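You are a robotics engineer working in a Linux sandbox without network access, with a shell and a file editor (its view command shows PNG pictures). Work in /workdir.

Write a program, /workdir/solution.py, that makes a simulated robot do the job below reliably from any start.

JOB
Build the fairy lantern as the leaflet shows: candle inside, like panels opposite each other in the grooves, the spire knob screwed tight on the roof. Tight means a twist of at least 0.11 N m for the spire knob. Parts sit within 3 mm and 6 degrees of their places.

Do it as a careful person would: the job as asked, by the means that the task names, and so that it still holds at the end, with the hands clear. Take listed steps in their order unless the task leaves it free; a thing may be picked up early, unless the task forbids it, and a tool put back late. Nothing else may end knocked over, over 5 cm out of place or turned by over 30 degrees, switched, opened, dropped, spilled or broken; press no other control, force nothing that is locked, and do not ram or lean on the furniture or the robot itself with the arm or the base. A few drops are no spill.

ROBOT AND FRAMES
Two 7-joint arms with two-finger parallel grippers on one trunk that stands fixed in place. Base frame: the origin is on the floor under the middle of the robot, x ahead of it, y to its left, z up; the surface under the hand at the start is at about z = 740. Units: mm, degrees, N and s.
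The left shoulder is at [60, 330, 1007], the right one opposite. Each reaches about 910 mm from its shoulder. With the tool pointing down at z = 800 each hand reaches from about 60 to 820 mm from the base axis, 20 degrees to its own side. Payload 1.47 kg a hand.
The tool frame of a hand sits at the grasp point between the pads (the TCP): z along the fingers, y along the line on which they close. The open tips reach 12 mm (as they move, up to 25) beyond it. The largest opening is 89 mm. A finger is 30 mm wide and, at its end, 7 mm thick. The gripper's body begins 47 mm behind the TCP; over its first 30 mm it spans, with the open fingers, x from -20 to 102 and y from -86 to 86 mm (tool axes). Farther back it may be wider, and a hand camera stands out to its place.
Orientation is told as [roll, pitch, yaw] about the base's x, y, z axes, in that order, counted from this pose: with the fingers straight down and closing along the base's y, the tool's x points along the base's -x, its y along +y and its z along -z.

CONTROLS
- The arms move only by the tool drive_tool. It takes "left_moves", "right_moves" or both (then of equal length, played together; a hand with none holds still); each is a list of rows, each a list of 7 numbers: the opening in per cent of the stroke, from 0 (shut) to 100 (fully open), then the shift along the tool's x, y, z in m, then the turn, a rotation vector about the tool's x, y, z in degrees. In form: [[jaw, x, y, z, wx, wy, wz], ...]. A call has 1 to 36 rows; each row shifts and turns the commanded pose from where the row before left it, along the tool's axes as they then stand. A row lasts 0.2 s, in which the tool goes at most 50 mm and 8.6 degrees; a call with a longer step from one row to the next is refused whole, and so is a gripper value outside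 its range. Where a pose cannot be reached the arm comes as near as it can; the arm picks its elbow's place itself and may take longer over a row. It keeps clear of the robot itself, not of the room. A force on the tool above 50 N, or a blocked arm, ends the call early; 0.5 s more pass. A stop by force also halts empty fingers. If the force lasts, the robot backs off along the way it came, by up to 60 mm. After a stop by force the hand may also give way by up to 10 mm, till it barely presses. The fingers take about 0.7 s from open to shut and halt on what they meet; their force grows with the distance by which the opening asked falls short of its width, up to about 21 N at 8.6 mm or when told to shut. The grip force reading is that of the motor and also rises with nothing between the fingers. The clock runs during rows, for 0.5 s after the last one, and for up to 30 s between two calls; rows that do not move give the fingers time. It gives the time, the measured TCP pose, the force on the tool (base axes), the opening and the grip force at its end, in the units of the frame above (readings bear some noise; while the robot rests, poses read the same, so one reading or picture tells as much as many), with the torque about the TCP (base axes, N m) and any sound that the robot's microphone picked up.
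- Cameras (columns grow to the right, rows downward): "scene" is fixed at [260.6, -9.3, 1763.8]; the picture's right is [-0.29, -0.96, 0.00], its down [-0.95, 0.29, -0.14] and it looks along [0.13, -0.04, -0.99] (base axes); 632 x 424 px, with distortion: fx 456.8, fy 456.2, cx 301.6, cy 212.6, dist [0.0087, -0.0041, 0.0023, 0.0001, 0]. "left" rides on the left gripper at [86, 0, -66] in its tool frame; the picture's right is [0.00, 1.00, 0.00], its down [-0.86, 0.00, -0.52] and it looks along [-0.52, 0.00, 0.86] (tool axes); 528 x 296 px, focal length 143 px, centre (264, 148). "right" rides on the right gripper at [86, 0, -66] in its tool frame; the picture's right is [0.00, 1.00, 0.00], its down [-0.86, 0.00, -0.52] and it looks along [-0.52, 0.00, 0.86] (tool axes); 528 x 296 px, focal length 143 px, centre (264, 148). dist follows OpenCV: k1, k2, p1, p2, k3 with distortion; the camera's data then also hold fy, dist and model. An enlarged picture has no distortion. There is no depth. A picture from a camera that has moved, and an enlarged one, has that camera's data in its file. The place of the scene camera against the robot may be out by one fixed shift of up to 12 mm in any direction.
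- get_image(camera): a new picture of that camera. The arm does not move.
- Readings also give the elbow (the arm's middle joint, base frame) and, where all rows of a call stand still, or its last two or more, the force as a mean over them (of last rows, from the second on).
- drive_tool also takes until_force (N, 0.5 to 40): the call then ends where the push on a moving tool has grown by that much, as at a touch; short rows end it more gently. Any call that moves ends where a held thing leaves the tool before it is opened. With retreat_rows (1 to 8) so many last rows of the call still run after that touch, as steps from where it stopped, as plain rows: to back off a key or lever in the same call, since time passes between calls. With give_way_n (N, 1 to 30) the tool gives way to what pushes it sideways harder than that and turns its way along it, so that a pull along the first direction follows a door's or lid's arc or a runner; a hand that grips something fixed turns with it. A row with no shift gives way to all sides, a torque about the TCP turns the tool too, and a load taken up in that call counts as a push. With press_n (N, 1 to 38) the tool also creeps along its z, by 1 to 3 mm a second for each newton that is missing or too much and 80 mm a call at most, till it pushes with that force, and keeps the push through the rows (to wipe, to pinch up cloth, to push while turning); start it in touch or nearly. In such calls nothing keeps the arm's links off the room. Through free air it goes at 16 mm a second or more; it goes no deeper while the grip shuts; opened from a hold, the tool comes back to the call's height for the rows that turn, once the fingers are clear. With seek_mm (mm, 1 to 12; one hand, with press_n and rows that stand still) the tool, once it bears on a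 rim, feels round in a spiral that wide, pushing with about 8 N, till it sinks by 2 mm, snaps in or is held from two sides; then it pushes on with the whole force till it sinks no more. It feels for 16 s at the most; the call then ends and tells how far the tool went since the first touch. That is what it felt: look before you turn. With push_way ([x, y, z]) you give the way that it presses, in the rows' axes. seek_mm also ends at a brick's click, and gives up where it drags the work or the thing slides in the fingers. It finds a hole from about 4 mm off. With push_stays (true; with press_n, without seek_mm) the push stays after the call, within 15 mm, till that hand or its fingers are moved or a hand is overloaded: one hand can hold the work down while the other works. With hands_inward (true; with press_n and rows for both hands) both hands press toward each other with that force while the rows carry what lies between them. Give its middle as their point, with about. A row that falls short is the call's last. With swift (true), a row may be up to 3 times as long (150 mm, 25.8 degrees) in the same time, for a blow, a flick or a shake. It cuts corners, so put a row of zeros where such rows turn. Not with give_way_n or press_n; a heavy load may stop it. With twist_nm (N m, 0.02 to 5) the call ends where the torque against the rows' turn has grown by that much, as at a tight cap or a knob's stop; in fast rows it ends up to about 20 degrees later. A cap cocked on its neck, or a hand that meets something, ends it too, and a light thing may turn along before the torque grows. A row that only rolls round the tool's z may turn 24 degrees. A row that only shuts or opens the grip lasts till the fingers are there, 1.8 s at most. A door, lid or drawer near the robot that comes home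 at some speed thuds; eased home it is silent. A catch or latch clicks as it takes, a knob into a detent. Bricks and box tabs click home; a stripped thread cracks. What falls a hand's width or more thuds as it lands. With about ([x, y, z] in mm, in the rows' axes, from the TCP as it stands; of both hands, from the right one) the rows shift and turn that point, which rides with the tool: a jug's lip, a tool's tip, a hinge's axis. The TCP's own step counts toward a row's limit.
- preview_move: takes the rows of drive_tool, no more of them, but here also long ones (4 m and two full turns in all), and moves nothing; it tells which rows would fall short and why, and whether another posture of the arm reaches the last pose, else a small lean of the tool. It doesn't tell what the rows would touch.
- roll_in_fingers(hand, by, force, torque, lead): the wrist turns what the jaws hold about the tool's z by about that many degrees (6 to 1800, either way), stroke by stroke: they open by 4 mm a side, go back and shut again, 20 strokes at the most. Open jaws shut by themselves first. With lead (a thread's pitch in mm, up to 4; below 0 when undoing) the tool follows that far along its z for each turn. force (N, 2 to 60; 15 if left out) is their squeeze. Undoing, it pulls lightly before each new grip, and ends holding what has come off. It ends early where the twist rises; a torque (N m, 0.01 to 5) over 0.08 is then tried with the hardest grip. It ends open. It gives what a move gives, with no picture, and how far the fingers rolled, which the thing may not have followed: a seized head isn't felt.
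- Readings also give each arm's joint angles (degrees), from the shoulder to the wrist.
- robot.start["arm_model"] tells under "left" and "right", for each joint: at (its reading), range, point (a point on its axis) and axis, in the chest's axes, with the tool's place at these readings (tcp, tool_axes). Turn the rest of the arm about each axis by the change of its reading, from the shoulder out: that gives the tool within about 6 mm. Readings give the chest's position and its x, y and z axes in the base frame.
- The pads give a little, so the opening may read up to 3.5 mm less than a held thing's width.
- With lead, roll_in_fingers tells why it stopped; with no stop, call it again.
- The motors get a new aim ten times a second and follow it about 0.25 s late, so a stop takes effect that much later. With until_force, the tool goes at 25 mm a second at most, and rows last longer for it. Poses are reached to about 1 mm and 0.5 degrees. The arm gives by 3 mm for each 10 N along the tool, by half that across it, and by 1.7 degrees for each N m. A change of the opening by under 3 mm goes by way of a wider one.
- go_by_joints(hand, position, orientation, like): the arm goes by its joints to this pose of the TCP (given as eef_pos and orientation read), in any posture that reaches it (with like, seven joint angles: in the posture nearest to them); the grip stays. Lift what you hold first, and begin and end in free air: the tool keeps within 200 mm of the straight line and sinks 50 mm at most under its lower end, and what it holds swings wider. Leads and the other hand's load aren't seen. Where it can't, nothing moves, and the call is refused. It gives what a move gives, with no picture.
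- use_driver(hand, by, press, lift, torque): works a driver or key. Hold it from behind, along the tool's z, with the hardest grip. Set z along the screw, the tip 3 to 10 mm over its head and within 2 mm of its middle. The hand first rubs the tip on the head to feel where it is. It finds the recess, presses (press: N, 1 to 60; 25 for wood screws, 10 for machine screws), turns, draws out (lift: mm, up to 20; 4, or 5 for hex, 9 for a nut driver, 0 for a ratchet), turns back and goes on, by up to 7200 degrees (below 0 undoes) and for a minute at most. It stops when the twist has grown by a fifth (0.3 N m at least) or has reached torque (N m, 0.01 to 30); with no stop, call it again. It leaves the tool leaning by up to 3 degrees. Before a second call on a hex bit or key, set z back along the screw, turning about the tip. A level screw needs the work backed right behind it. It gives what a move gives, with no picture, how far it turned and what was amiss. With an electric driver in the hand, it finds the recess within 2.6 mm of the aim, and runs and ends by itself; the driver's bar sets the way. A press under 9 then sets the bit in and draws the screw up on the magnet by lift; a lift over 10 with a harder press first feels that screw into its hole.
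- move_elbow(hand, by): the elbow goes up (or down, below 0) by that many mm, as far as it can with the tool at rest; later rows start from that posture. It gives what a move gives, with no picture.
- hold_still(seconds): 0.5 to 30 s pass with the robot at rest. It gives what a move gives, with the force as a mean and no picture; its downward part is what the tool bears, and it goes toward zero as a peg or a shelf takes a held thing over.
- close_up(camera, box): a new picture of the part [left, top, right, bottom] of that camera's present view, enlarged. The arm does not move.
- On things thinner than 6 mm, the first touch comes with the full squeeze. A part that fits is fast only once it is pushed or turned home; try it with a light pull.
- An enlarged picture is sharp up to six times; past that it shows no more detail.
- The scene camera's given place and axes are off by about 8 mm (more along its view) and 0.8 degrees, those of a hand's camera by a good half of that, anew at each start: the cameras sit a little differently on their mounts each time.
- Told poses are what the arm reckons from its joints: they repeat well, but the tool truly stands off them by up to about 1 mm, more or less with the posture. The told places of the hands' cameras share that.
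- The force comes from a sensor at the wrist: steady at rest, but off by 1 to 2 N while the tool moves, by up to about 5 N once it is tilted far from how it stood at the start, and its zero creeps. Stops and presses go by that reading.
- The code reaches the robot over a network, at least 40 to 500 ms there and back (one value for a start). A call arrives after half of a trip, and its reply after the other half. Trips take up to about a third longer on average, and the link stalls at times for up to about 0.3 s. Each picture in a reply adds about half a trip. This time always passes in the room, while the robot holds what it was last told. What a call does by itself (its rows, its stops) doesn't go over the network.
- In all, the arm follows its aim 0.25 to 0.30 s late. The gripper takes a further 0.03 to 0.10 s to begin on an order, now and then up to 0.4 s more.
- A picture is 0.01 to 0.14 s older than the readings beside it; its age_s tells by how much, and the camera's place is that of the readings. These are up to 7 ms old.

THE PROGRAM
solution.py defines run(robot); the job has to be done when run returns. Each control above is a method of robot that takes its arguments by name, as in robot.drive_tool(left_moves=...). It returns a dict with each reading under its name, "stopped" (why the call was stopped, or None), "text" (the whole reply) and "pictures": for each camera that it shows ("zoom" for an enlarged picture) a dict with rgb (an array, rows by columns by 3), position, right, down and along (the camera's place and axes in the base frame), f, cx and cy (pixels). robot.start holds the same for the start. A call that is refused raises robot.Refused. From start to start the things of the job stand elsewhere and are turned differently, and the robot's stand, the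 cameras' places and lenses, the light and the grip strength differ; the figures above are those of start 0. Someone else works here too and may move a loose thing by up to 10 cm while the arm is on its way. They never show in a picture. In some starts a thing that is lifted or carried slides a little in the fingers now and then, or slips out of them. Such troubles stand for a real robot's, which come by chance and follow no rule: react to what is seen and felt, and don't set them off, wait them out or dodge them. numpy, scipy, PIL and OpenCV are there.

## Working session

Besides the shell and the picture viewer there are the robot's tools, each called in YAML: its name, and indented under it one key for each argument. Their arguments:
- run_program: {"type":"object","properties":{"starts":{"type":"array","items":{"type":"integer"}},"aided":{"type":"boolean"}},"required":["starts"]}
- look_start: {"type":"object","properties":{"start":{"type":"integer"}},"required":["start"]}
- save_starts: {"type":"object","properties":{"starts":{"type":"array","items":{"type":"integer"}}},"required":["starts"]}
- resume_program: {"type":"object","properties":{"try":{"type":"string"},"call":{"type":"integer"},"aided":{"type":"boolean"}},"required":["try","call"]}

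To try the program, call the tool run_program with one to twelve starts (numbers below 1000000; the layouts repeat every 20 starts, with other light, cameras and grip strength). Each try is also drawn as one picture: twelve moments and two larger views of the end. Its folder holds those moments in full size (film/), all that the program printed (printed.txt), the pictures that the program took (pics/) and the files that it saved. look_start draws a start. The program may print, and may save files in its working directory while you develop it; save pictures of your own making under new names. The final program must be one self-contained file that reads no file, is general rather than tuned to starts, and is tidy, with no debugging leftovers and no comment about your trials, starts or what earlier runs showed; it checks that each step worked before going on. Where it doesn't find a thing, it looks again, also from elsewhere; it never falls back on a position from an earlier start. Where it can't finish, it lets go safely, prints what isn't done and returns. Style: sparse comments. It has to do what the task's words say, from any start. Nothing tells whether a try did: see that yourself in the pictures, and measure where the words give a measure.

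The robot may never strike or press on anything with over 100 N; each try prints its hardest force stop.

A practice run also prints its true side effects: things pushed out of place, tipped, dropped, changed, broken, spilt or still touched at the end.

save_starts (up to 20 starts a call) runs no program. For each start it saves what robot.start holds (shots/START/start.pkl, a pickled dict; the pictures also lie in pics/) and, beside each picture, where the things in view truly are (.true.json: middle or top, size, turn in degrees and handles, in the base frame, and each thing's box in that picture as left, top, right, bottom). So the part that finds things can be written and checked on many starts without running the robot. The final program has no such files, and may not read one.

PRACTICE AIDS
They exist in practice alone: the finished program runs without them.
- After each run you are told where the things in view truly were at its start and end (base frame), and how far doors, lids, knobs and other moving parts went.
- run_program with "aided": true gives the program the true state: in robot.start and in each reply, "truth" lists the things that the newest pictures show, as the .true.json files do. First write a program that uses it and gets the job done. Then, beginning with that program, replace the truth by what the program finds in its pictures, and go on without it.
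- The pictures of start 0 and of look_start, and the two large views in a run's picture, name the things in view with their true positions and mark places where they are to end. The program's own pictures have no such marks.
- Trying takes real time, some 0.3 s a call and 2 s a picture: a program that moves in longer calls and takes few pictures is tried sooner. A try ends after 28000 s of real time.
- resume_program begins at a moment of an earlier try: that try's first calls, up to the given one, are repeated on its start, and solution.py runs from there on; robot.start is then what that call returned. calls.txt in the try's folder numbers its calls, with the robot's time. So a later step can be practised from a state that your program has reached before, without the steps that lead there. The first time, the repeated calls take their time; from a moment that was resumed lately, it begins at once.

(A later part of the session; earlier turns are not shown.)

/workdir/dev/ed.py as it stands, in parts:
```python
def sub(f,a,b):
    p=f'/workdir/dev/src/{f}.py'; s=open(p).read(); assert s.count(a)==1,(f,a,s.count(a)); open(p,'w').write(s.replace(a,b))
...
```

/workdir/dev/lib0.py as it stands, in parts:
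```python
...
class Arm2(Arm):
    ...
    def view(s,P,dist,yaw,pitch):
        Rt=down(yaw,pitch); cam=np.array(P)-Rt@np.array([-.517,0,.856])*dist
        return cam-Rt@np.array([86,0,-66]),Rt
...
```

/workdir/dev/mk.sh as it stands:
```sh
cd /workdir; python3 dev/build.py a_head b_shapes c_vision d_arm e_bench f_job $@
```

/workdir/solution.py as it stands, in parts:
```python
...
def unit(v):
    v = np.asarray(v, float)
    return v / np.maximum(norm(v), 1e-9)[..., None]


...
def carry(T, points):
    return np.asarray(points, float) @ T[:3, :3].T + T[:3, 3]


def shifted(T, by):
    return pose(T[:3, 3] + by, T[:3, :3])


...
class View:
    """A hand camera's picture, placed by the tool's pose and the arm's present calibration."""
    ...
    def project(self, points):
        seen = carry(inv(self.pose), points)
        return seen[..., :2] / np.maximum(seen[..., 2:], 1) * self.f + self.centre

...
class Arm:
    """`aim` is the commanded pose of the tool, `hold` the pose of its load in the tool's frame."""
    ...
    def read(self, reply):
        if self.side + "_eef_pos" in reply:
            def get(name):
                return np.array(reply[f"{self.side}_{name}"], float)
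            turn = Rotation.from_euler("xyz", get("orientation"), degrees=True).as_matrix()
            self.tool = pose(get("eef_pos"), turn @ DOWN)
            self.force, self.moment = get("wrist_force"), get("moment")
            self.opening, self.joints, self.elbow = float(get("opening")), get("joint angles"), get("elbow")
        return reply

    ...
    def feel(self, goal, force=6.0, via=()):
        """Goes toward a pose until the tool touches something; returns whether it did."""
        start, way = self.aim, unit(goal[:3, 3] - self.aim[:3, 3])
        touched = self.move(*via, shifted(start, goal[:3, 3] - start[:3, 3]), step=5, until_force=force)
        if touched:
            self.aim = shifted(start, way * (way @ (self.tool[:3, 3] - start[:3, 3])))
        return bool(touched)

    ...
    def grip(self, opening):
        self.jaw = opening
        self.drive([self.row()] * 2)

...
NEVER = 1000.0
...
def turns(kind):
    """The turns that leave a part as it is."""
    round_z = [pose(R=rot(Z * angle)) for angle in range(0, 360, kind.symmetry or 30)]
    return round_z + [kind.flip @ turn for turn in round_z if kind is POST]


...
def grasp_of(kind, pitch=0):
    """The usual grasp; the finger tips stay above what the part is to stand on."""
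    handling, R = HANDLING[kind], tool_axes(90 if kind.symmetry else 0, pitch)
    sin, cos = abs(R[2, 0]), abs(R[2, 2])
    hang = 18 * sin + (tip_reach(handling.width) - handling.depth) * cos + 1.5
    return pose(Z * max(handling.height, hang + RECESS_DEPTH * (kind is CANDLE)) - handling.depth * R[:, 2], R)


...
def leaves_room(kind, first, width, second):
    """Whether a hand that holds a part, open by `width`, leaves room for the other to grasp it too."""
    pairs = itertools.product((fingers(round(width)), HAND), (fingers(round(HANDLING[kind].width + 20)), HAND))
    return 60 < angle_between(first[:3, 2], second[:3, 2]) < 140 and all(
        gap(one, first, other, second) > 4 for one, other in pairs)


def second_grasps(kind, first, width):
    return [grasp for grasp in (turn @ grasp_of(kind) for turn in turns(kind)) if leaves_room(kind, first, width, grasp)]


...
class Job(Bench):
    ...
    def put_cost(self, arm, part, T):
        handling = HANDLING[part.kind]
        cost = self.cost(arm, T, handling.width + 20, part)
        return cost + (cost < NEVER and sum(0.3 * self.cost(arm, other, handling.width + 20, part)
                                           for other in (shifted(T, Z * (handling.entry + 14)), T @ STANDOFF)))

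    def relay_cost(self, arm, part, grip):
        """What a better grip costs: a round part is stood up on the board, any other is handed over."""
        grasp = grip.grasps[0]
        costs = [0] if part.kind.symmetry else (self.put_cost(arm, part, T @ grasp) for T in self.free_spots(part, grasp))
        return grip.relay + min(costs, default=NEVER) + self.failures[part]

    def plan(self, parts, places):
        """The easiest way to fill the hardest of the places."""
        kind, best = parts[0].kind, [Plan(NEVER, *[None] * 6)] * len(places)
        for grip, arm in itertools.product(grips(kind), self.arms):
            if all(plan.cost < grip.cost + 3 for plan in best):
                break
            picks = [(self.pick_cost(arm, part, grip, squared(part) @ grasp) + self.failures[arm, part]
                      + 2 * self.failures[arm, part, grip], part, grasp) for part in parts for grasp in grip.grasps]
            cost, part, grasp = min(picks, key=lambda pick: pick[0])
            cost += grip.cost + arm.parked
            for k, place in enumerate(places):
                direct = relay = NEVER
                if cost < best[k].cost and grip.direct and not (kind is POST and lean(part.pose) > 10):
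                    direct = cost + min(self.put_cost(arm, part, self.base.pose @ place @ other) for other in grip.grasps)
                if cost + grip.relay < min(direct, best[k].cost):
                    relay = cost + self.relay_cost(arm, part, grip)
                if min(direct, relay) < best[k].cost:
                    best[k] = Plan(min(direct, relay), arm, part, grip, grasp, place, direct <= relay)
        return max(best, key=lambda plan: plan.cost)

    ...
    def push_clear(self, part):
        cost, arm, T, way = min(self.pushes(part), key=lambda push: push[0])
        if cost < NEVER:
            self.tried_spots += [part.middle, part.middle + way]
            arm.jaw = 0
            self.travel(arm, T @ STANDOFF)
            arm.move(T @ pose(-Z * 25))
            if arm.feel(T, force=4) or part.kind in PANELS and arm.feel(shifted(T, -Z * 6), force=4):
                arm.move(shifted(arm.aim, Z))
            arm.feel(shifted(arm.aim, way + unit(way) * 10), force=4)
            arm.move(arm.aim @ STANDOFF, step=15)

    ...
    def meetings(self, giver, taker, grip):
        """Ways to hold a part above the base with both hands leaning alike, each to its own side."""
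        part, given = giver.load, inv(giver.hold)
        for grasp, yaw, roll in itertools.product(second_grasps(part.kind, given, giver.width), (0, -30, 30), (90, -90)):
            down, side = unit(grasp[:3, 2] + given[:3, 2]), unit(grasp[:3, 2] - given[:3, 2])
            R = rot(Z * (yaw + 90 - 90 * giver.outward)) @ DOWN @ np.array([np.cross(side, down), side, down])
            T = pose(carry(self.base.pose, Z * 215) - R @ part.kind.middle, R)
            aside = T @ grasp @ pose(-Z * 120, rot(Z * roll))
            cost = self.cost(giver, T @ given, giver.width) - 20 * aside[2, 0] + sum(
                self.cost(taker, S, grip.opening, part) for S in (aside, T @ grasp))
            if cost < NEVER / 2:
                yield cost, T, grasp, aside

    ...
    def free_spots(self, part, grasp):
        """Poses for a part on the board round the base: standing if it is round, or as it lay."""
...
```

```bash
cd /workdir && cat dev/src/e_bench.py
```

```text
# ---------------------------------------------------------------- the bench

HIGH = 1090.0
BENCH = (120, 780, -600, 560)
STATIONS = {"left": ((500, 380), (350, 230), (500, 80)), "right": ((430, -370), (500, -220), (360, -70))}
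NUMBERS = {ROOF: 1, POST: 4, MOON: 2, STAR: 2, KNOB: 1, CANDLE: 1}
RACK_DEPTH = {POST: 11.0, MOON: 17.0, STAR: 17.0}
SURE, FOUND, GLIMPSED = 0.72, 0.5, 0.3
NEVER = 1000.0


class Part:
    """A part where it was last seen; `place` is where it belongs on the base, once it is built in."""

    def __init__(self, kind, T):
        self.kind, self.pose, self.place, self.origin = kind, T, None, T

    @property
    def middle(self):
        return carry(self.pose, self.kind.middle)

    @property
    def corners(self):
        return carry(self.pose, self.kind.corners)


def gap(a, A, b, B):
    """About the distance between two placed shapes."""
    rough = norm(carry(A, a.middle) - carry(B, b.middle)) - a.radius - b.radius
    if rough > 60:
        return rough
    between = inv(A) @ B
    return min(a.distance(carry(between, b.point)).min(), b.distance(carry(inv(between), a.point)).min())


def turns(kind):
    """The turns that leave a part as it is."""
    round_z = [pose(R=rot(Z * angle)) for angle in range(0, 360, kind.symmetry or 30)]
    return round_z + [kind.flip @ turn for turn in round_z if kind is POST]


def resting(kind, R, z):
    return pose(Z * (z - (kind.corners @ R[2]).min()), R)


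def right_way_up(kind, T, views):
    """A post is the same either way up; a fallen panel shows which is its foot by its cut-outs."""
    def solid(S):
        points = carry(S, kind.cutouts)
        return sum(sample(view.map(kind.colours), view.project(points)).sum() for view in views)

    if kind is POST:
        return min(T, T @ kind.flip, key=lean)
    return min(T, T @ kind.flip, key=solid) if len(kind.cutouts) and lean(T) > 30 else T


def turned_over(kind, T, tilt, count):
    """An upright pose tilted in `count` directions about the part's body."""
    body = carry(T, kind.rough.middle)
    return [twisted(T, np.r_[0, 0, 0, rot(Z * 360 * k / count) @ X * tilt], body) for k in range(count)]


class Bench:
    """Knows what stands where, and takes the arms about between it."""

    def __init__(self, robot):
        self.robot, self.arms = robot, [Arm(robot, "left"), Arm(robot, "right")]
        self.base, self.parts, self.board, self.board_z = None, [], None, TABLE_Z + BOARD_THICKNESS
        self.mirages = []
        feet = [arm.linkage.points[0, :2] for arm in self.arms] + [(-40, 0)]
        self.fixtures = [(COLUMN, pose((*foot, TABLE_Z))) for foot in feet]

    def partner(self, arm):
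        return self.arms[arm is self.arms[0]]

    def others(self, *but):
        for arm in self.arms:
            if arm.load:
                arm.load.pose = arm.tool @ arm.hold
        for part in self.parts:
            if part.place is not None:
                part.pose = self.base.pose @ part.place
        return [(part.kind, part.pose) for part in self.parts if part not in but]

    def setting(self, kind, part, T):
        """What hides a loose part at a pose, and what moves with it, as options of a fit."""
        built = [other for other in self.parts if other.place is not None and kind is BASE]
        return dict(others=self.others(part, *built), riders=[(other.kind, other.place) for other in built],
                    sunk=RACK_DEPTH.get(kind, 0) * (lean(T) < 45))

    # ------------------------------------------------------------ moving

    def cost(self, arm, T, opening, but=None):
        """How awkward a tool pose is: near a joint's limit, an obstacle or the other arm, or behind the board."""
        hand = (fingers(round(opening)), HAND)
        corners = carry(T, np.vstack([piece.corners for piece in hand]))
        if corners[:, 2].min() < TABLE_Z:
            return NEVER
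        gaps = [min(gap(piece, T, shape, S) for piece in hand)
                for shape, S in self.others(but, arm.load) + self.fixtures]
        gaps = np.array(gaps + [corners[:, 2].min() - TABLE_Z])
        margin = arm.linkage.posture(T)[1] if gaps.min() > 0 else 0
        if margin < 5:
            return NEVER
        other = self.partner(arm)
        parked = np.linspace(other.linkage.points[0], self.parking(other)[:3, 3], 12)
        room = norm((carry(T, [(0, 0, 0), (0, 0, -250)])[:, None] - parked)[..., :2]).min()
        outward = norm((T @ arm.mount)[:2, 3] - self.base.pose[:2, 3]) - norm(T[:2, 3] - self.base.pose[:2, 3])
        across = -arm.outward * arm.linkage.bearing(T) - 55
        back = carry(self.board[1], self.board[0].corners)[:, 0].max() if self.board else BENCH[1]
        behind = (corners[:, 0] - back - 0.3 * (corners[:, 2] - TABLE_Z)).max()
        excess = np.maximum(0, [(45 - margin) / 6, (200 - room) / 3.5, across / 6, behind / 8])
        return 20 * np.exp(-gaps / 8).sum() + excess @ excess + 0.04 * outward

    def clear_heights(self, arm, way, floor, reach):
        """For each pose, the height at which the hand and its load pass over what stands within reach of them."""
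        carried = [fingers(round(arm.width) if arm.load else 0).point, HAND.point]
        if arm.load:
            carried.append(carry(arm.hold, arm.load.kind.point[::5]))
        points = np.array([carry(at_height(T, 0), np.vstack(carried)) for T in way])
        top = np.full(points.shape[:2], floor)
        self.others()
        for part in self.parts:
            if part is not arm.load:
                may_move = part.place is None and part.kind not in (BASE, *RACK_DEPTH)
                radius = norm((part.corners - part.middle)[:, :2]).max() + max(reach, 110 * may_move)
                near = norm((points - part.middle)[..., :2]) < radius
                top[near] = np.maximum(top[near], part.corners[:, 2].max())
        return (top - points[..., 2]).max(1) + 25

    def low_way(self, arm, way):
        """Carries a load no higher than it has to go."""
        all_known = len(self.parts) > sum(NUMBERS.values())
        heights = self.clear_heights(arm, way, self.board_z + (20 if all_known else POST.height), 30)
        heights = maximum_filter1d(heights, 3)
        heights[[0, -1]] = np.maximum(heights[[0, -1]], (way[0][2, 3], way[-1][2, 3]))
        heights = np.minimum(np.maximum.accumulate(heights), np.maximum.accumulate(heights[::-1])[::-1])
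        return list(map(at_height, way, heights))

    def travel(self, arm, goal):
        """Up, across and down, with the other arm out of the way."""
        if not self.partner(arm).parked:
            self.park(self.partner(arm))
        self.cross(arm, goal)

    def cross(self, arm, goal):
        """Goes straight, or by joints where that keeps the elbow from wandering."""
        def way():
            return [arm.aim] + arm.line(arm.aim, goal, arm.joints, 25)[0]

        def above(T, room=0):
            return at_height(T, max(T[2, 3], clear + room))

        arm.parked, clear = False, self.clear_heights(arm, way(), TABLE_Z + 100, 200).max()
        joints, margin = arm.linkage.posture(above(goal, 50))
        far = not arm.load and margin > 10 and np.abs(joints - arm.joints).max() > 70
        for by_joints in (far, not far):
            try:
                if by_joints:
                    if arm.aim[2, 3] < clear + 49:
                        arm.move(above(arm.aim, 50))
                    arm.swing(above(goal, 50))
                    stopped = arm.move(goal, rest=2)
                elif arm.load:
                    stopped = arm.move(*self.low_way(arm, way()), goal, rest=2, step=30)
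                else:
                    stopped = arm.move(above(arm.aim), above(goal), goal, rest=2, step=45)
            except self.robot.Refused:
                continue
            self.check_grip(arm)
            if not stopped and arm.off(goal) < 8:
                return
            arm.aim = arm.tool
        raise OutOfReach(f"the {arm.side} arm does not reach its goal")

    def check_grip(self, arm):
        if arm.load and arm.opening < max(arm.jaw + 1.2, arm.width - 6):
            self.others()
            part, arm.load = arm.load, None
            raise Lost(part, "slipped out of the fingers")

    def parking(self, arm):
        if arm.outward > 0:
            return pose((430, 620, HIGH), tool_axes(180))
        return pose((520, min(-340, self.base.pose[1, 3] - 430) if self.base else -340, HIGH), tool_axes(180))

    def park(self, arm):
        self.cross(arm, self.parking(arm))
        arm.parked = True

    def wake(self):
        for arm in self.arms:
            arm.move(at_height(arm.tool, HIGH))
            arm.swing(self.parking(arm))
            arm.parked = True

    # ------------------------------------------------------------ looking

    def pictures(self, arm, viewpoints, points, margin=20.0):
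        """Yields a view of the points from each viewpoint that the arm gets to."""
        if not arm.load:
            arm.jaw = STROKE
        for T in viewpoints:
            if arm.linkage.posture(T)[1] >= 5:
                with contextlib.suppress(OutOfReach):
                    self.travel(arm, T)
                    yield arm.look(points, margin)

    def survey(self):
        """Pictures of the whole bench from above."""
        return [view for arm in self.arms for x, y in STATIONS[arm.side]
                for view in self.pictures(arm, [arm.aiming_at(np.array([x, y, TABLE_Z]), 430, 90, 30)],
                                          prism([(330, 200, TABLE_Z)], (450, y - 20)), 0)]

    def look_round(self, arm, part, points, count=2, distance=270.0):
        """Views of the points from viewpoints that show a part from different sides."""
        options, others = [], self.others(part, arm.load)
        outline = carry(part.pose, part.kind.rough.point)
        for yaw, pitch in itertools.product(range(15, 360, 30), (0, 30, -15)):
            T = arm.aiming_at(part.middle, distance, yaw, pitch)
            eye, hidden = (T @ arm.mount)[:3, 3], np.zeros(len(outline), bool)
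            for shape, S in others:
                hidden |= shape.blocks(carry(inv(S), eye), carry(inv(S), outline))
            turn = abs(wrap(yaw - yaw_and_tip(arm.aim)[0]))
            cost = self.cost(arm, T, STROKE) + 20 * hidden.mean() + 0.01 * turn + 12 * bool(pitch)
            options.append((cost, eye - part.middle, T))
        chosen = []
        for cost, side, T in sorted(options, key=lambda option: option[0]):
            if cost < NEVER and all(angle_between(side, earlier) > 28 for earlier, _ in chosen):
                chosen.append((side, T))
        views = list(itertools.islice(self.pictures(arm, [T for _, T in chosen[:count + 2]], points), count))
        if not views:
            raise Trouble(f"a {part.kind.name} cannot be seen from near")
        return views

    def rests(self, kind, fallen):
        """The poses in which a loose part may rest, apart from where."""
        levels = [self.board_z + 2 * (kind in RACK_DEPTH)] + [TABLE_Z] * (kind.symmetry == 0)
        if kind.symmetry == 0:
            attitudes = [np.eye(3)] + [rot(Z * yaw) @ rot(X * 90) for yaw in range(0, 360, 60)]
        else:
            attitudes = [rot(Z * yaw) for yaw in range(0, kind.symmetry, 30 if kind is POST else 10)]
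        if fallen:
            levels = [TABLE_Z, self.board_z, self.board_z + 10, self.board_z + BASE.height]
            edges = {POST: [np.eye(3)], ROOF: [np.eye(3), rot(Z * 45)]}.get(kind, [np.eye(3), rot(X * 90)])
            attitudes += [rot(Z * yaw) @ rot(Y * tilt) @ edge for edge in edges if kind.symmetry
                          for tilt in (20, 40, 60, 75, 90) for yaw in range(0, 360 if tilt < 90 else 180, 15)]
        return [resting(kind, R, z) for R in attitudes for z in levels]

    def recognise(self, kind, guess, views, but=None):
        """The best fit of a loose part near a guess, which may have it turned wrongly."""
        views = [view for view in views if view.shows(carry(guess, kind.rough.corners)).mean() > 0.4] or views
        options, others = self.setting(kind, but, guess), []
        freedom = [10, 10, 10, 15, 15, 15] if lean(guess) > 8 else [10, 10, 5, 4, 4, 15]
        if kind.symmetry == 0:
            upright = pose(carry(guess, kind.rough.middle) - kind.rough.middle)
            others = [upright, *turned_over(kind, upright, 35, 6), *turned_over(kind, upright, 90, 10)]
            freedom = [10, 10, 10, 20, 20, 20]
        elif kind is POST:
            others = [guess @ pose(R=rot(Z * yaw)) for yaw in (22, 45, 68)]
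        fit = best_fit(kind, [guess], views, freedom, **options)
        if others and fit.score < SURE:
            fit = best_fit(kind, [fit.pose, *others], views, freedom, **options)
        fit.pose = right_way_up(kind, fit.pose, views)
        return fit

    def spot(self, kind, views, count, region=BENCH, lost=None, guesses=()):
        """The poses of up to `count` parts of a kind that are not known yet, best first."""
        known, fallen = self.setting(kind, lost, np.eye(4))["others"], lost not in (None, self.base)

        def is_new(T):
            return all(shape.distance(carry(inv(S) @ T, [kind.rough.middle]))[0] > (8 if shape is kind else 1.5)
                       for shape, S in known)

        def trust(fit):
            doubts = sum(norm(carry(fit.pose, kind.middle) - spot) < 20 for spot in self.mirages)
            return fit.score - 0.15 * (doubts + (fallen and len(fit.scores) == 1))

        candidates = [T for _, T in search(kind, views, self.rests(kind, fallen), region, known) if is_new(T)]
        fits = [self.recognise(kind, T, views, lost) for T in [*guesses, *candidates[:count + 3 + 6 * fallen]]]
        ranked = sorted(((trust(fit), fit.pose) for fit in fits if trust(fit) > FOUND and is_new(fit.pose)),
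                        key=lambda entry: -entry[0])
        return [T for _, T in apart(ranked, kind, 15)[:count]]

    def take_stock(self, views):
        for kind, number in NUMBERS.items():
            missing = number - sum(part.kind is kind for part in self.parts)
            if missing:
                self.parts += [Part(kind, T) for T in self.spot(kind, views, missing)]

    def examine(self, arm, part):
        """Measures a loose part from near; returns the views."""
        views = self.look_round(arm, part, part.corners)
        fit = self.recognise(part.kind, part.pose, views, part)
        if fit.score < FOUND or fit.scores.min() < 0.45 * fit.score:
            self.mirages.append(part.middle)
            raise Lost(part, "is not where it was")
        part.pose = fit.pose
        return views

    def find_again(self, part, guesses=()):
        """Looks round where a part was, then over the whole bench."""
        (x, y), before = part.middle[:2], part.pose
        arm = min(self.arms, key=lambda arm: abs(y - 0.8 * arm.linkage.points[0, 1]) + 400 * bool(arm.load))
        part.pose = pose((x, y, self.board_z), rot(Z * heading(before[:3, 0])))
        views = self.look_round(arm, part, prism([(150, 150, self.board_z + 20)], (x, y)), count=3, distance=330)
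        found = self.spot(part.kind, views, 1, (x - 190, x + 190, y - 190, y + 190), part, guesses)
        found = found or self.spot(part.kind, self.survey(), 1, lost=part)
        if not found:
            self.mirages.clear()
            raise Lost(part, "is nowhere to be seen")
        part.pose = found[0]
        if part is self.base:
            part.pose = max((found[0] @ turn for turn in turns(BASE)), key=lambda T: T[:3, 0] @ before[:3, 0])

    # ------------------------------------------------------------ getting to know the bench

    def explore(self):
        self.wake()
        for _ in range(2):
            views = self.survey()
            for arm in self.arms:
                arm.balance = board_balance([view for view in views if view.arm is arm])
            found = self.spot(BASE, views, 1)
            if found:
                break
        else:
            raise Trouble("the base is nowhere to be seen")
        self.base = Part(BASE, found[0])
        self.parts.append(self.base)
        for arm in self.arms[::-1]:
            self.calibrate(arm)
        self.board_z = self.base.pose[2, 3]
        self.take_stock(views)
        self.board = find_board(views, self.base.pose)
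        self.fixtures.append(self.board)
        self.fixtures += self.racks()

    def racks(self):
        """The racks of the posts and of the panels, as blocks round the feet of what stands in them."""
        feet = collections.defaultdict(list)
        for part in self.parts:
            if part.kind in RACK_DEPTH and lean(part.pose) < 15:
                depth, half = RACK_DEPTH[part.kind], part.kind.corners.max(0) + 10
                foot = pose((*part.pose[:2, 3], self.board_z), rot(Z * heading(part.pose[:3, 0])))
                feet[depth].append(carry(foot, prism([(max(half[0], 19), half[1], z) for z in (-5, depth)])))
        return [(Shape([np.vstack(corners)], spacing=8), np.eye(4)) for corners in feet.values()]

    def calibrate(self, arm):
        """Finds how the camera sits on the hand, from views of the base at many turns of the wrist."""
        for _ in range(3):
            top, viewpoints = carry(self.base.pose, Z * BASE.height), []
            for turn, pitch, distance, aside in ((45, 0, 220, 0), (135, 0, 200, 110), (135, 0, 200, -110),
                                                 (130, 0, 85, 0), (130, 30, 140, 0), (230, 30, 140, 0),
                                                 (225, 0, 220, 0), (310, 0, 85, 0)):
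                R = tool_axes(arm.linkage.bearing(pose(top)) + arm.outward * turn, pitch)
                viewpoints.append(pose(top + R @ (0, aside, -distance), R))
            views = list(self.pictures(arm, viewpoints, self.base.corners))
            level = pose(self.base.pose[:3, 3], rot(Z * wrap(heading(self.base.pose[:3, 0]), 90)))
            arm.mount = MOUNT
            fit = Fit(BASE, level, views, [20, 20, 10, 0.1, 0.1, 10], spread=7, calibrate=True)
            if abs(fit.pose[2, 3] - self.board_z) < 4:
                arm.mount = MOUNT
                fit = Fit(BASE, at_height(fit.pose, self.board_z), views, [20, 20, 0.2, 0.1, 0.1, 10], spread=7,
                          calibrate=True)
            if fit.scores.min() > FOUND:
                self.base.pose = fit.pose
                return
            arm.mount = MOUNT
            self.find_again(self.base)
        raise Trouble(f"the {arm.side} camera does not show the base well")


def board_balance(views):
    """Channel gains that make the board grey: it is the bluest of the bright things."""
    pixels = np.vstack([view.rgb[::3, ::3].reshape(-1, 3) for view in views]) + 1
    pixels = pixels[(pixels.min(1) > np.percentile(pixels.min(1), 60)) & (pixels.max(1) < 250)]
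    blueness = pixels[:, 2] / pixels[:, 0]
    pixels = pixels[blueness > 0.96 * np.percentile(blueness, 90)]
    return np.median(pixels[:, 1:2] / pixels, axis=0)


def find_board(views, base):
    """The board as a box: the bright grey patch round the base."""
    step, z = 2.0, base[2, 3]
    grid = np.mgrid[BENCH[0]:BENCH[1]:step, BENCH[2]:BENCH[3]:step, z:z + 1].transpose(1, 2, 3, 0)[:, :, 0]
    votes = np.zeros(grid.shape[:2])
    for view in views:
        pixels = view.project(grid)
        inside = ((pixels > 0) & (pixels < view.size - 1)).all(-1)
        bright = sample(view.rgb[..., 2], pixels) > 0.55 * np.median(view.rgb[..., 0])
        votes += inside * bright * (sample(view.map(("grey",)), pixels) - 0.5)
    _, labels = cv2.connectedComponents(cv2.morphologyEx((votes > 0.1).astype(np.uint8), cv2.MORPH_OPEN, np.ones((3, 3))))
    near = labels[(norm(grid - base[:3, 3]) < 130) & (labels > 0)]
    patch = grid[labels == np.bincount(near, minlength=1).argmax()][:, :2]
    middle, size, angle = cv2.minAreaRect(patch.astype(np.float32))
    box = prism([(size[0] / 2 + 3, size[1] / 2 + 3, height) for height in (TABLE_Z - 5, z)])
    return Shape([box], spacing=4), pose((*middle, 0), rot(Z * angle))
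```

```bash
cd /workdir && cat dev/src/c_vision.py dev/src/z_debug.py dev/summ.py dev/build.py
```

```text
# ---------------------------------------------------------------- vision

# Middle and spread of log(red / green) and log(blue / green), with the board as neutral.
COLOURS = {
    "green": (-0.02, -0.48, 0.045, 0.12),
    "purple": (0.39, 0.45, 0.10, 0.18),
    "amber": (0.32, -0.82, 0.06, 0.16),
    "tile": (0.35, -0.24, 0.04, 0.06),
    "cream": (0.10, -0.18, 0.025, 0.045),
    "brown": (0.20, -0.13, 0.035, 0.04),
    "wood": (0.21, -0.31, 0.03, 0.055),
    "grey": (0.01, -0.01, 0.03, 0.05),
}
LOOKALIKES = {POST: (POST, ROOF), MOON: (MOON,), STAR: (STAR, KNOB), KNOB: (STAR,)}


def sample(image, pixels):
    flat = pixels.reshape(-1, 2).astype(np.float32)
    grid = np.resize(flat, (len(flat) // 1024 + 1, 1024, 2))
    values = cv2.remap(image, grid, None, cv2.INTER_LINEAR, borderMode=cv2.BORDER_REPLICATE)
    return values.reshape(-1, *image.shape[2:])[:len(flat)].reshape(*pixels.shape[:-1], *image.shape[2:])


class View:
    """A hand camera's picture, placed by the tool's pose and the arm's present calibration."""

    def __init__(self, arm, picture):
        self.arm, self.tool, self.fingers = arm, arm.tool, fingers(round(arm.opening))
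        self.f, self.centre = picture["f"], np.array([picture["cx"], picture["cy"]]) - 0.5
        self.rgb = cv2.GaussianBlur(picture["rgb"].astype(np.float32), (0, 0), 0.7)
        self.size = np.array(self.rgb.shape[1::-1])
        self.maps = {}

    @property
    def pose(self):
        return self.tool @ self.arm.mount

    def project(self, points):
        seen = carry(inv(self.pose), points)
        return seen[..., :2] / np.maximum(seen[..., 2:], 1) * self.f + self.centre

    def shows(self, points, others=()):
        """Whether the points are in the picture and hidden neither by the fingers nor by the others."""
        pixels = self.project(points)
        clear = ((pixels > 3) & (pixels < self.size - 4)).all(-1)
        for shape, T in [(self.fingers, self.tool), *others]:
            clear[clear] = ~shape.blocks(carry(inv(T), self.pose[:3, 3]), carry(inv(T), points[clear]))
        return clear

    def chroma(self):
        logs = np.log(self.rgb * self.arm.balance.astype(np.float32) + 5)
        return logs[..., 0] - logs[..., 1], logs[..., 2] - logs[..., 1]

    def map(self, colours):
        """For each pixel, how likely it has one of the colours."""
        key = colours, tuple(self.arm.balance)
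        if key not in self.maps:
            u, v = self.chroma()
            likes = {name: (1 + (((u - a) / da) ** 2 + ((v - b) / db) ** 2) / 6) ** -4
                     for name, (a, b, da, db) in COLOURS.items()}
            likes["cream"] *= np.clip((self.rgb[..., 0] - 45) / 40, 0, 1) ** 2
            likes["glare"] = 5 * np.clip((self.rgb[..., 0] - 238) / 12, 0, 1) * np.clip((u - v - 0.03) / 0.04, 0, 1)
            self.maps[key] = sum(likes[name] for name in colours) / (sum(likes.values()) + 0.003)
        return self.maps[key]

    def signs(self, kind):
        """For each pixel, how much it looks like the kind. A post is told from the base by its dark grooves."""
        if kind is not POST:
            return self.map(kind.main_colours)
        size = 1 + 2 * int(np.ceil(3.5 * self.f / (self.pose[2, 3] - TABLE_Z)))
        closed = cv2.morphologyEx(self.rgb[..., 1], cv2.MORPH_CLOSE, np.ones((size, size)))
        dark = cv2.dilate((closed - self.rgb[..., 1]) / (closed + 8), np.ones((size, size)))
        return self.map(kind.main_colours) * np.clip(dark / 0.3 - 0.2, 0, 1)


class Edges:
    """A part's expected edges in a view, with the picture's edges found across each of them."""

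    def __init__(self, kind, T, view, spread, others, sunk):
        eye = carry(inv(T), view.pose[:3, 3])
        sight, across, faces = kind.edges_from(eye)
        keep = (faces == 1) | ((faces == 2) & kind.is_crease & (kind.is_mark | (spread < 1.5)))
        keep &= kind.point[:, 2] >= sunk
        near = kind.point + 0.1 * across - 0.6 * sight
        keep[keep] = ~kind.blocks(eye, near[keep])
        keep[keep] = view.shows(carry(T, near[keep]), others)
        point, across, sight = kind.point[keep], across[keep], sight[keep]
        self.view, self.point, self.across = view, carry(T, point), across @ T[:3, :3].T
        self.outer = ~kind.blocks(eye, point + across + 300 * sight) | kind.is_mark[keep]
        pixel = view.project(self.point)
        way = view.project(self.point + 0.1 * self.across) * 10 - pixel * 10
        scale = norm(way)[:, None]
        self.length = kind.length[keep] * norm(np.cross(kind.tangent[keep], sight))
        self.weight = self.length * np.where(self.outer, 1, 0.3) / (8 + 20 / scale[:, 0] ** 2)
        self.spread = np.maximum(spread, 0.7 / scale)
        step = np.maximum(self.spread / 3.5, 0.6 / scale)
        offsets = np.arange(-12, 13) * step

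        def along(image, at):
            return sample(image, pixel[:, None] + at[..., None] * way[:, None])

        profile = along(view.rgb, offsets)
        slope = norm(profile[:, 2:] - profile[:, :-2])
        before, here, after = slope[:, :-2], slope[:, 1:-1], slope[:, 2:]
        peak = (here > before) & (here >= after)
        self.offset = offsets[:, 2:-2] + step * peak * (after - before) / np.maximum(
            2 * (2 * here - before - after), 1e-6)
        contrast = here / (norm(profile[:, 2:-2]) + 40) * np.maximum(1, 1 / (step * scale))
        gap = np.maximum(1.2 * step, 2 / scale)
        inside = along(view.map(kind.colours), self.offset - gap)
        outside = along(view.map(kind.colours), self.offset + gap) * ~kind.is_mark[keep, None]
        self.merit = (peak * contrast ** 2 / (contrast ** 2 + 0.08 ** 2) * (0.03 + inside)
                      * (1 - 0.8 * outside * self.outer[:, None]))

    def match(self, moved):
        """How sure each sample is of an edge, and that edge's offset, once the samples have moved so far."""
        share = self.merit * np.exp(-0.5 * ((self.offset - moved[:, None]) / self.spread) ** 2)
        total = share.sum(1)
        return total / (total + 0.1), (share * self.offset).sum(1) / (total + 1e-9)

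    def slopes(self, frame):
        """How the samples move across their edges with a shift and a turn along the frame's axes."""
        arm, across = carry(inv(frame), self.point), self.across @ frame[:3, :3]
        return np.c_[across, np.radians(np.cross(arm, across))]


class Fit:
    """Fits a part's pose to the edges in some views.

    The pose may leave the guess by about `freedom` (mm and degrees, along the frame's axes); the search
    begins `begin` away from it. The lowest `sunk` mm of the part are taken as hidden. `riders` are the kinds
    and places of parts that move with it. With `calibrate`, the camera's mount is fitted too. `score` is the
    share of the outline that was found, `seen` its length.
    """

    def __init__(self, kind, guess, views, freedom, frame=None, others=(), sunk=0.0, riders=(),
                 begin=np.zeros(6), spread=5.0, calibrate=False):
        frame = guess @ pose(kind.middle) if frame is None else frame
        stiffness = np.r_[freedom, [5, 5, 5, 0.35, 0.35, 0.35] if calibrate else [1e-4] * 6] ** -2.0
        stiffness[5] *= 1 if kind.symmetry else 1e6
        state, mount = np.r_[begin, np.zeros(6)], views[0].arm.mount

        def placed():
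            return frame @ pose(state[:3], rot(state[3:6])) @ inv(frame) @ guess

        for spread in np.geomspace(spread, 0.35, 2 + round(2 * np.log(spread / 0.35))):
            group = [(kind, placed())] + [(rider, placed() @ place) for rider, place in riders]
            found = [Edges(*member, view, spread, [*others, *group[:k], *group[k + 1:]], sunk)
                     for view in views for k, member in enumerate(group)]
            slopes = [np.c_[e.slopes(frame @ pose(state[:3])), -e.slopes(e.view.pose)] for e in found]
            change = np.zeros(12)
            for _ in range(5):
                matrix, vector = np.diag(stiffness), -stiffness * state
                for edges, J in zip(found, slopes):
                    sure, offset = edges.match(J @ change)
                    weighted = J.T * (sure * edges.weight / max(1, spread) ** 2)
                    matrix, vector = matrix + weighted @ J, vector + weighted @ offset
                change = np.linalg.solve(matrix, vector)
            turn = rotvec(rot(change[3:6]) @ rot(state[3:6]))
            state += change
            state[3:6] = turn
            if calibrate:
                views[0].arm.mount = mount @ pose(state[6:9], rot(state[9:]))
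        self.guess, self.pose, self.moved = guess, placed(), state[:6]
        matched, outline = [], []
        for edges, J in zip(found, slopes):
            edges.spread = np.maximum(edges.spread, 0.6)
            matched.append(edges.match(J @ change)[0] @ (edges.length * edges.outer))
            outline.append(edges.length @ edges.outer)
        matched, outline = np.reshape([matched, outline], (2, len(views), -1)).sum(2)
        self.scores, self.seen = matched / (outline + 3), sum(outline)
        self.score = sum(matched) / (self.seen + 15)


KICKS = np.array([(1, 0, 0, 0, 1, 1), (0, 1, 0, -1, 0, -1), (0, 0, 1, 1, -1, 0)])


def best_fit(kind, guesses, views, freedom, **options):
    """The best fit from several guesses, shaken to get off edges that only look right."""
    best = max((Fit(kind, guess, views, freedom, **options) for guess in guesses), key=lambda fit: fit.score)
    options["spread"] = 1.4
    for kick in np.r_[KICKS, -KICKS] * np.minimum(freedom, 2.0):
        trial = Fit(kind, best.guess, views, freedom, begin=best.moved + kick, **options)
        if trial.score > best.score + 0.01:
            best = trial
    return best


def search(kind, views, rests, region, known):
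    """Likely poses of a part, best first, by the contrast of its colours across its rough outline.

    Each rest is a pose that the part may have, wherever it is in the region (x0, x1, y0, y1).
    Known parts that look alike are blanked out.
    """
    step = np.clip(kind.rough.radius / 8, 3.5, 8)
    grid = np.mgrid[region[0]:region[1]:step, region[2]:region[3]:step].reshape(2, -1).T
    maps = [view.signs(kind).copy() for view in views]
    for (other, T), (view, colour) in itertools.product(known, zip(views, maps)):
        if other in LOOKALIKES.get(kind, ()) and view.shows(carry(T, other.corners)).any():
            cv2.fillConvexPoly(colour, cv2.convexHull(view.project(carry(T, other.corners)).round().astype(np.int32)), 0)
    nearby = [cv2.dilate(cv2.blur(m, (3, 3)), np.ones((int(2 * step),) * 2)) for m in maps]
    ranked = []
    for rest in rests:
        middles = np.c_[grid, np.full(len(grid), carry(rest, kind.rough.middle)[2])]
        shown = np.array([view.shows(middles) for view in views])
        hits = np.array([sample(m, view.project(middles)) for m, view in zip(nearby, views)])
        likely = (hits * shown).sum(0) > 0.45 * shown.sum(0)
        origins, shown = middles[likely] - rest[:3, :3] @ kind.rough.middle, shown[:, likely]
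        total = np.zeros(len(origins))
        for view, colour, here in zip(views, maps, shown):
            if here.any():
                eyes = (view.pose[:3, 3] - origins[here]) @ rest[:3, :3]
                sight, across, faces = kind.rough.edges_from(eyes[:, None])
                length = (faces == 1) * kind.rough.length * np.sqrt(1.001 - dot(sight, kind.rough.tangent) ** 2)
                which, edge = np.nonzero(length)
                point = origins[here][which] + kind.rough.point[edge] @ rest[:3, :3].T
                gap = 0.8 * step * across[which, edge] @ rest[:3, :3].T
                contrast = sample(colour, view.project(point - gap)) - sample(colour, view.project(point + gap))
                total[here] += np.bincount(which, contrast * length[which, edge]) / length.sum(1)
        total /= shown.sum(0) + 0.5
        ranked += [(total[i], pose(origins[i], rest[:3, :3])) for i in np.argsort(-total)[:150] if total[i] > 0.08]
    return apart(sorted(ranked, key=lambda entry: -entry[0]), kind, 22)


def apart(ranked, kind, distance):
    """The (score, pose) pairs that are not within that distance of an earlier one."""
    kept = []
    for score, T in ranked:
        if all(norm(carry(T, kind.middle) - carry(other, kind.middle)) > distance for _, other in kept):
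            kept.append((score, T))
    return kept


# ================================================================ DEBUG TAIL
import pickle, time, traceback, sys
np.set_printoptions(precision=1, suppress=True, linewidth=200)
LOG = []; DATA = []; STATE = dict(t=0, calls=0, truth=[], tag='', job=None)
def log(*a):
    LOG.append(f"[{STATE['calls']:3d} {STATE['t']:5.0f}] " + ' '.join(str(x) for x in a))
class Spy:
    def __init__(s, r): s._r = r; s.start = r.start; s.Refused = r.Refused
    def __getattr__(s, name):
        f = getattr(s._r, name)
        def g(**k):
            STATE['calls'] += 1
            try: r = f(**k)
            except s._r.Refused as e:
                log('REFUSED', name, str(e)[:300]); raise
            STATE['t'] = r.get('t', STATE['t'])
            if r.get('truth') is not None and r.get('pictures'): STATE['truth'] = r['truth']
            if r.get('stopped') and not any(w in r['stopped'] for w in ('as much as was asked', 'it sank and bears', 'torque grew')): log('STOP', name, r['stopped'][:200])
            snd = [l for l in r['text'].split('\n') if 'sound' in l.lower() or 'heard' in l.lower()]
            if snd: log('SOUND', snd)
            return r
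        return g
_vi = View.__init__
def _init(s, arm, pic):
    _vi(s, arm, pic); s.idx = len(DATA); s.truth = STATE['truth']
    j = STATE['job']; j.others()
    DATA.append(dict(side=arm.side, tool=arm.tool, pic={k: pic[k] for k in ('f', 'cx', 'cy')} | dict(png=cv2.imencode('.png', pic['rgb'])[1]), opening=arm.opening, tag=STATE['tag'],
                     mount=arm.mount.copy(), balance=arm.balance.copy(), truth=STATE['truth'], hold=arm.hold if arm.load else None,
                     parts=[(p.kind.name, p.pose.copy(), p.place is not None, p is arm.load) for p in j.parts]))
View.__init__ = _init
def vs_truth(kind, T):
    c = carry(T, kind.middle); best = None
    for t in STATE['truth'] or []:
        if kind.name.split()[0] in t['name'] and 'centre' in t:
            d = c - t['centre']
            if best is None or norm(d) < norm(best[0]): best = (d, t)
    return '' if best is None else f"| est-true {best[0]} tilt {best[1]['tilt']} yaw {best[1]['yaw']}"
def desc(kind, T): return f"{carry(T, kind.middle)} lean {lean(T):.1f} yaw {heading(T[:3, 0]):.1f} {vs_truth(kind, T)}"
def tooldesc(a): return f"{a.side} tcp {a.tool[:3, 3]} yaw {yaw_and_tip(a.tool)[0]:.0f} tip {yaw_and_tip(a.tool)[1][:2]} w {a.opening} F {a.force} Mz {a.moment[2]} J {a.joints.round().astype(int)}"
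def wrap_method(cls, name, after=None, tag=False):
    f = getattr(cls, name)
    def g(s, *a, **k):
        old = STATE['tag']
        if tag: STATE['tag'] = name
        c0 = time.process_time()
        try: r = f(s, *a, **k)
        except Trouble as e:
            if not getattr(e, 'logged', 0): log('TROUBLE in', name, ':', e); e.logged = 1
            raise
        finally: STATE['tag'] = old
        if after:
            m = after(s, r, *a, **k)
            if m: log(name, m, f'cpu {time.process_time() - c0:.1f}' if time.process_time() - c0 > 3 else '')
        return r
    setattr(cls, name, g)
def fitlog(f, kind, views):
    log('   fit', kind.name, 'views', [v.idx for v in views], 'sc', f'{f.score:.2f}', np.round(f.scores * 100).astype(int), f'seen {f.seen:.0f} moved', f.moved, desc(kind, f.pose))
DEPTH = [0]
_fi = Fit.__init__
def _finit(s, kind, guess, views, *a, **k):
    _fi(s, kind, guess, views, *a, **k)
    if not DEPTH[0] and not (k.get('frame') is not None) and STATE['tag'] != 'review': fitlog(s, kind, views)
Fit.__init__ = _finit
_bf = best_fit
def best_fit(kind, guesses, views, *a, **k):
    DEPTH[0] += 1
    try: f = _bf(kind, guesses, views, *a, **k)
    finally: DEPTH[0] -= 1
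    if len(views) < 5 and STATE['tag'] not in ('take_stock', 'review', 'find_again'): fitlog(f, kind, views)
    return f
wrap_method(Job, 'plan', lambda s, p, *a: p.arm and f"{p.part.kind.name} cost {p.cost:.1f} {p.arm.side} at {p.part.middle} pitch {round(angle_between(p.grasp[:3, 2], -Z) * (1 if p.grasp[2, 0] > -1e-6 else -1))} w {p.grip.width:.0f}{'' if p.direct else ' relay'} -> {p.place[:3, 3]}")
wrap_method(Job, 'take_stock', lambda s, r, *a: ''.join(f"\n      {p.kind.name} {p.middle} lean {lean(p.pose):.0f}" for p in s.parts), True)
wrap_method(Job, 'calibrate', lambda s, r, arm, *a: f"{arm.side} {(inv(MOUNT) @ arm.mount)[:3, 3]} {rotvec(inv(MOUNT) @ arm.mount)} bal {arm.balance.round(2).tolist()}", True)
wrap_method(Job, 'seize', lambda s, r, arm, *a: tooldesc(arm), True)
wrap_method(Job, 'fetch', None, True)
wrap_method(Job, 'hand_over', lambda s, r, arm: 'done', True)
wrap_method(Job, 'put', lambda s, r, arm, place: f"dz {(arm.tool @ arm.hold)[2, 3] - (s.base.pose @ place)[2, 3]:.1f} " + tooldesc(arm), True)
wrap_method(Job, 'inspect', lambda s, r, arm, part, place: 'ok', True)
wrap_method(Job, 'find_again', lambda s, r, part, *a: desc(part.kind, part.pose), True)
for n in ('review', 'examine', 'survey', 'screw', 'set_down', 'cross'): wrap_method(Job, n, None, n != 'cross')
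wrap_method(Job, 'track_load', lambda s, r, arm, *a, **k: f'slid {arm.load.pose[2, 3] - (arm.tool @ arm.hold)[2, 3]:.1f} ' + desc(arm.load.kind, arm.tool @ arm.hold))
wrap_method(Job, 'twist', lambda s, r, arm: f'{r:.2f} ' + tooldesc(arm))
_mv = Arm.move
def _move(s, *goals, **k):
    r = _mv(s, *goals, **k)
    if not r and s.off(goals[-1]) > 8: log('MISSED', goals[-1][:3, 3], f'yaw {yaw_and_tip(goals[-1])[0]:.0f}', tooldesc(s))
    return r
Arm.move = _move
_dr = Arm.drive
def _drive(s, rows, **o):
    r = _dr(s, rows, **o)
    if (o and STATE['tag'] != 'seize') or (o and r): log('   drive', len(rows), {k: v for k, v in o.items() if k != 'push_way'}, 'STOPPED' if r else '', tooldesc(s))
    return r
Arm.drive = _drive
_ji = Job.__init__
def _jinit(s, robot): STATE['job'] = s; _ji(s, robot)
Job.__init__ = _jinit
_run = run
def run(robot):
    try: _run(Spy(robot))
    except Exception:
        log(traceback.format_exc()); print(traceback.format_exc()[-700:])
    print(f"t {STATE['t']:.0f} calls {STATE['calls']} cpu {time.process_time():.0f}")
    open('log.txt', 'w').write('\n'.join(LOG) + '\n')
    pickle.dump(DATA, open('views.pkl', 'wb'))
import sys,re,glob
for d in sys.argv[1:]:
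  for run in sorted(glob.glob(f'/workdir/runs/{d}*')):
    L=open(run+'/log.txt').read().split('\n'); print('==',run.split('/')[-1], open(run+'/printed.txt').read().strip().split('\n')[-2:][0][:100]); line=''
    for l in L:
        t=l[12:] if l.startswith('[') else l
        if re.match(r'(TROUBLE|STOP|REFUSED|MISSED|Traceback|find_again|NOTE|hand_over)',t) or 'Error' in l or ('SOUND' in t and 'thud' not in t): 
            if line: print('  ',line); line=''
            print('  ',re.sub(r' +',' ',l)[:190])
        elif t.startswith('plan'):
            m=re.match(r'plan (.*) cost (\S+) (\w+) at .* pitch (-?\d+)',t); plan=f"{m[1][:4]}/{m[3][0]}{'/p'+m[4] if m[4]!='0' else ''}{'/c%.0f'%float(m[2]) if float(m[2])>40 else ''}"; n=0; slid=''
            if 'relay' in t and 'relay' not in line[-8:]: line+=f' {plan} relay'
        elif "until_force" in t and t.strip().startswith("drive"): n+=1
        elif "press_n" in t: plan+="+p"
        elif t.startswith('track_load') and float(t.split()[2])>2: slid+=f" sl{float(t.split()[2]):.0f}"
        elif t.startswith('put'):
            dz=float(t.split()[2]); line+=f" {plan}{' x%d'%n if n>1 else ''}{slid}{' dz%.0f'%dz if abs(dz)>1.5 else ''};"
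    print('  ',line, L[-2][:12])
import sys
parts=sys.argv[1:]
src=''.join(open(f'/workdir/dev/src/{p}.py').read() for p in parts)
open('/workdir/solution.py','w').write(src)
compile(src,'solution.py','exec'); print(len(src.splitlines()),'lines')
```

```bash
cd /workdir && cp -r dev/src dev/src_v40 && cat dev/ed.py && python3 - <<'EOF'
exec(open('/workdir/dev/ed.py').read())
sub('f_job', """            arm.feel(shifted(arm.aim, way + unit(way) * 10), force=4)
""", """            if arm.aim[2, 3] < T[2, 3] + 10:
                arm.feel(shifted(arm.aim, way + unit(way) * 10), force=4)
""")
EOF
sh dev/mk.sh && awk 'length>120{print FILENAME": "FNR": "length}' solution.py; python3 -m pyflakes solution.py 2>&1 | head; python3 - <<'EOF'
import re,ast,collections
src=open('/workdir/solution.py').read()
t=ast.parse(src)
names=collections.Counter(re.findall(r'[A-Za-z_]\w*',src))
for n in ast.walk(t):
    if isinstance(n,(ast.FunctionDef,ast.ClassDef)) and names[n.name]<2: print('unused def',n.name)
    if isinstance(n,ast.Name) and isinstance(n.ctx,ast.Store) and names[n.id]<2: print('unused name',n.id,n.lineno)
    if isinstance(n,ast.Attribute) and isinstance(n.ctx,ast.Store) and len(re.findall(r'\.'+n.attr+r'\b',src))<2: print('unused attr',n.attr,n.lineno)
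    if isinstance(n,ast.FunctionDef):
        body=ast.unparse(n)
        for a in n.args.args:
            if a.arg!='self' and len(re.findall(r'\b'+a.arg+r'\b',body))<2: print('unused arg',n.name,a.arg)
        for m in ast.walk(n):
            if isinstance(m,ast.Name) and isinstance(m.ctx,ast.Store) and m.id!='_' and len(re.findall(r'\b'+m.id+r'\b',body))<2: print('unused local',n.name,m.id)
EOF
```

```text
def sub(f,a,b):
    p=f'/workdir/dev/src/{f}.py'; s=open(p).read(); assert s.count(a)==1,(f,a,s.count(a)); open(p,'w').write(s.replace(a,b))
def between(f,a,b,new):
    """replace from a up to (not including) b"""
    p=f'/workdir/dev/src/{f}.py'; s=open(p).read(); i=s.index(a); j=s.index(b,i+1) if b else len(s); open(p,'w').write(s[:i]+new+s[j:])
1589 lines
solution.py: 468: 121
solution.py: 1051: 122
solution.py: 1134: 121
solution.py: 1209: 122
solution.py: 1225: 122
solution.py: 1333: 121
python3.13: No module named pyflakes
unused def run
unused attr force 567
unused attr elbow 568
```

```bash
cd /workdir && python3 - <<'EOF'
exec(open('/workdir/dev/ed.py').read())
sub('c_vision', """            cv2.fillConvexPoly(colour, cv2.convexHull(view.project(carry(T, other.corners)).round().astype(np.int32)), 0)
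""", """            pixels = view.project(carry(T, other.corners)).round().astype(np.int32)
            cv2.fillConvexPoly(colour, cv2.convexHull(pixels), 0)
""")
sub('e_bench', """    _, labels = cv2.connectedComponents(cv2.morphologyEx((votes > 0.1).astype(np.uint8), cv2.MORPH_OPEN, np.ones((3, 3))))
""", """    grey = cv2.morphologyEx((votes > 0.1).astype(np.uint8), cv2.MORPH_OPEN, np.ones((3, 3)))
    _, labels = cv2.connectedComponents(grey)
""")
sub('f_job', """    return [grasp for grasp in (turn @ grasp_of(kind) for turn in turns(kind)) if leaves_room(kind, first, width, grasp)]
""", """    grasps = (turn @ grasp_of(kind) for turn in turns(kind))
    return [grasp for grasp in grasps if leaves_room(kind, first, width, grasp)]
""")
sub('f_job', """        costs = [0] if part.kind.symmetry else (self.put_cost(arm, part, T @ grasp) for T in self.free_spots(part, grasp))
        return grip.relay + min(costs, default=NEVER) + self.failures[part]
""", """        costs = (self.put_cost(arm, part, T @ grasp) for T in self.free_spots(part, grasp))
        return grip.relay + (0 if part.kind.symmetry else min(costs, default=NEVER)) + self.failures[part]
""")
sub('f_job', """                    direct = cost + min(self.put_cost(arm, part, self.base.pose @ place @ other) for other in grip.grasps)
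""", """                    direct = cost + min(self.put_cost(arm, part, self.base.pose @ place @ G) for G in grip.grasps)
""")
sub('f_job', """        for grasp, yaw, roll in itertools.product(second_grasps(part.kind, given, giver.width), (0, -30, 30), (90, -90)):
""", """        grasps = second_grasps(part.kind, given, giver.width)
        for grasp, yaw, roll in itertools.product(grasps, (0, -30, 30), (90, -90)):
""")
sub('d_arm', """            self.force, self.moment = get("wrist_force"), get("moment")
            self.opening, self.joints, self.elbow = float(get("opening")), get("joint angles"), get("elbow")
""", """            self.opening, self.joints, self.moment = float(get("opening")), get("joint angles"), get("moment")
""")
# the debug tail keeps the force for its log
s=open('/workdir/dev/src/z_debug.py').read()
s=s.replace("_vi = View.__init__", """_rd = Arm.read
def _read(s, reply):
    if s.side + '_wrist_force' in reply: s.force = np.array(reply[s.side + '_wrist_force'], float)
    return _rd(s, reply)
Arm.read = _read
_vi = View.__init__""",1)
open('/workdir/dev/src/z_debug.py','w').write(s)
EOF
sh dev/mk.sh && awk 'length>120{print FILENAME": "FNR": "length}' solution.py; sh dev/mk.sh z_debug
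```

```text
1592 lines
1704 lines
```

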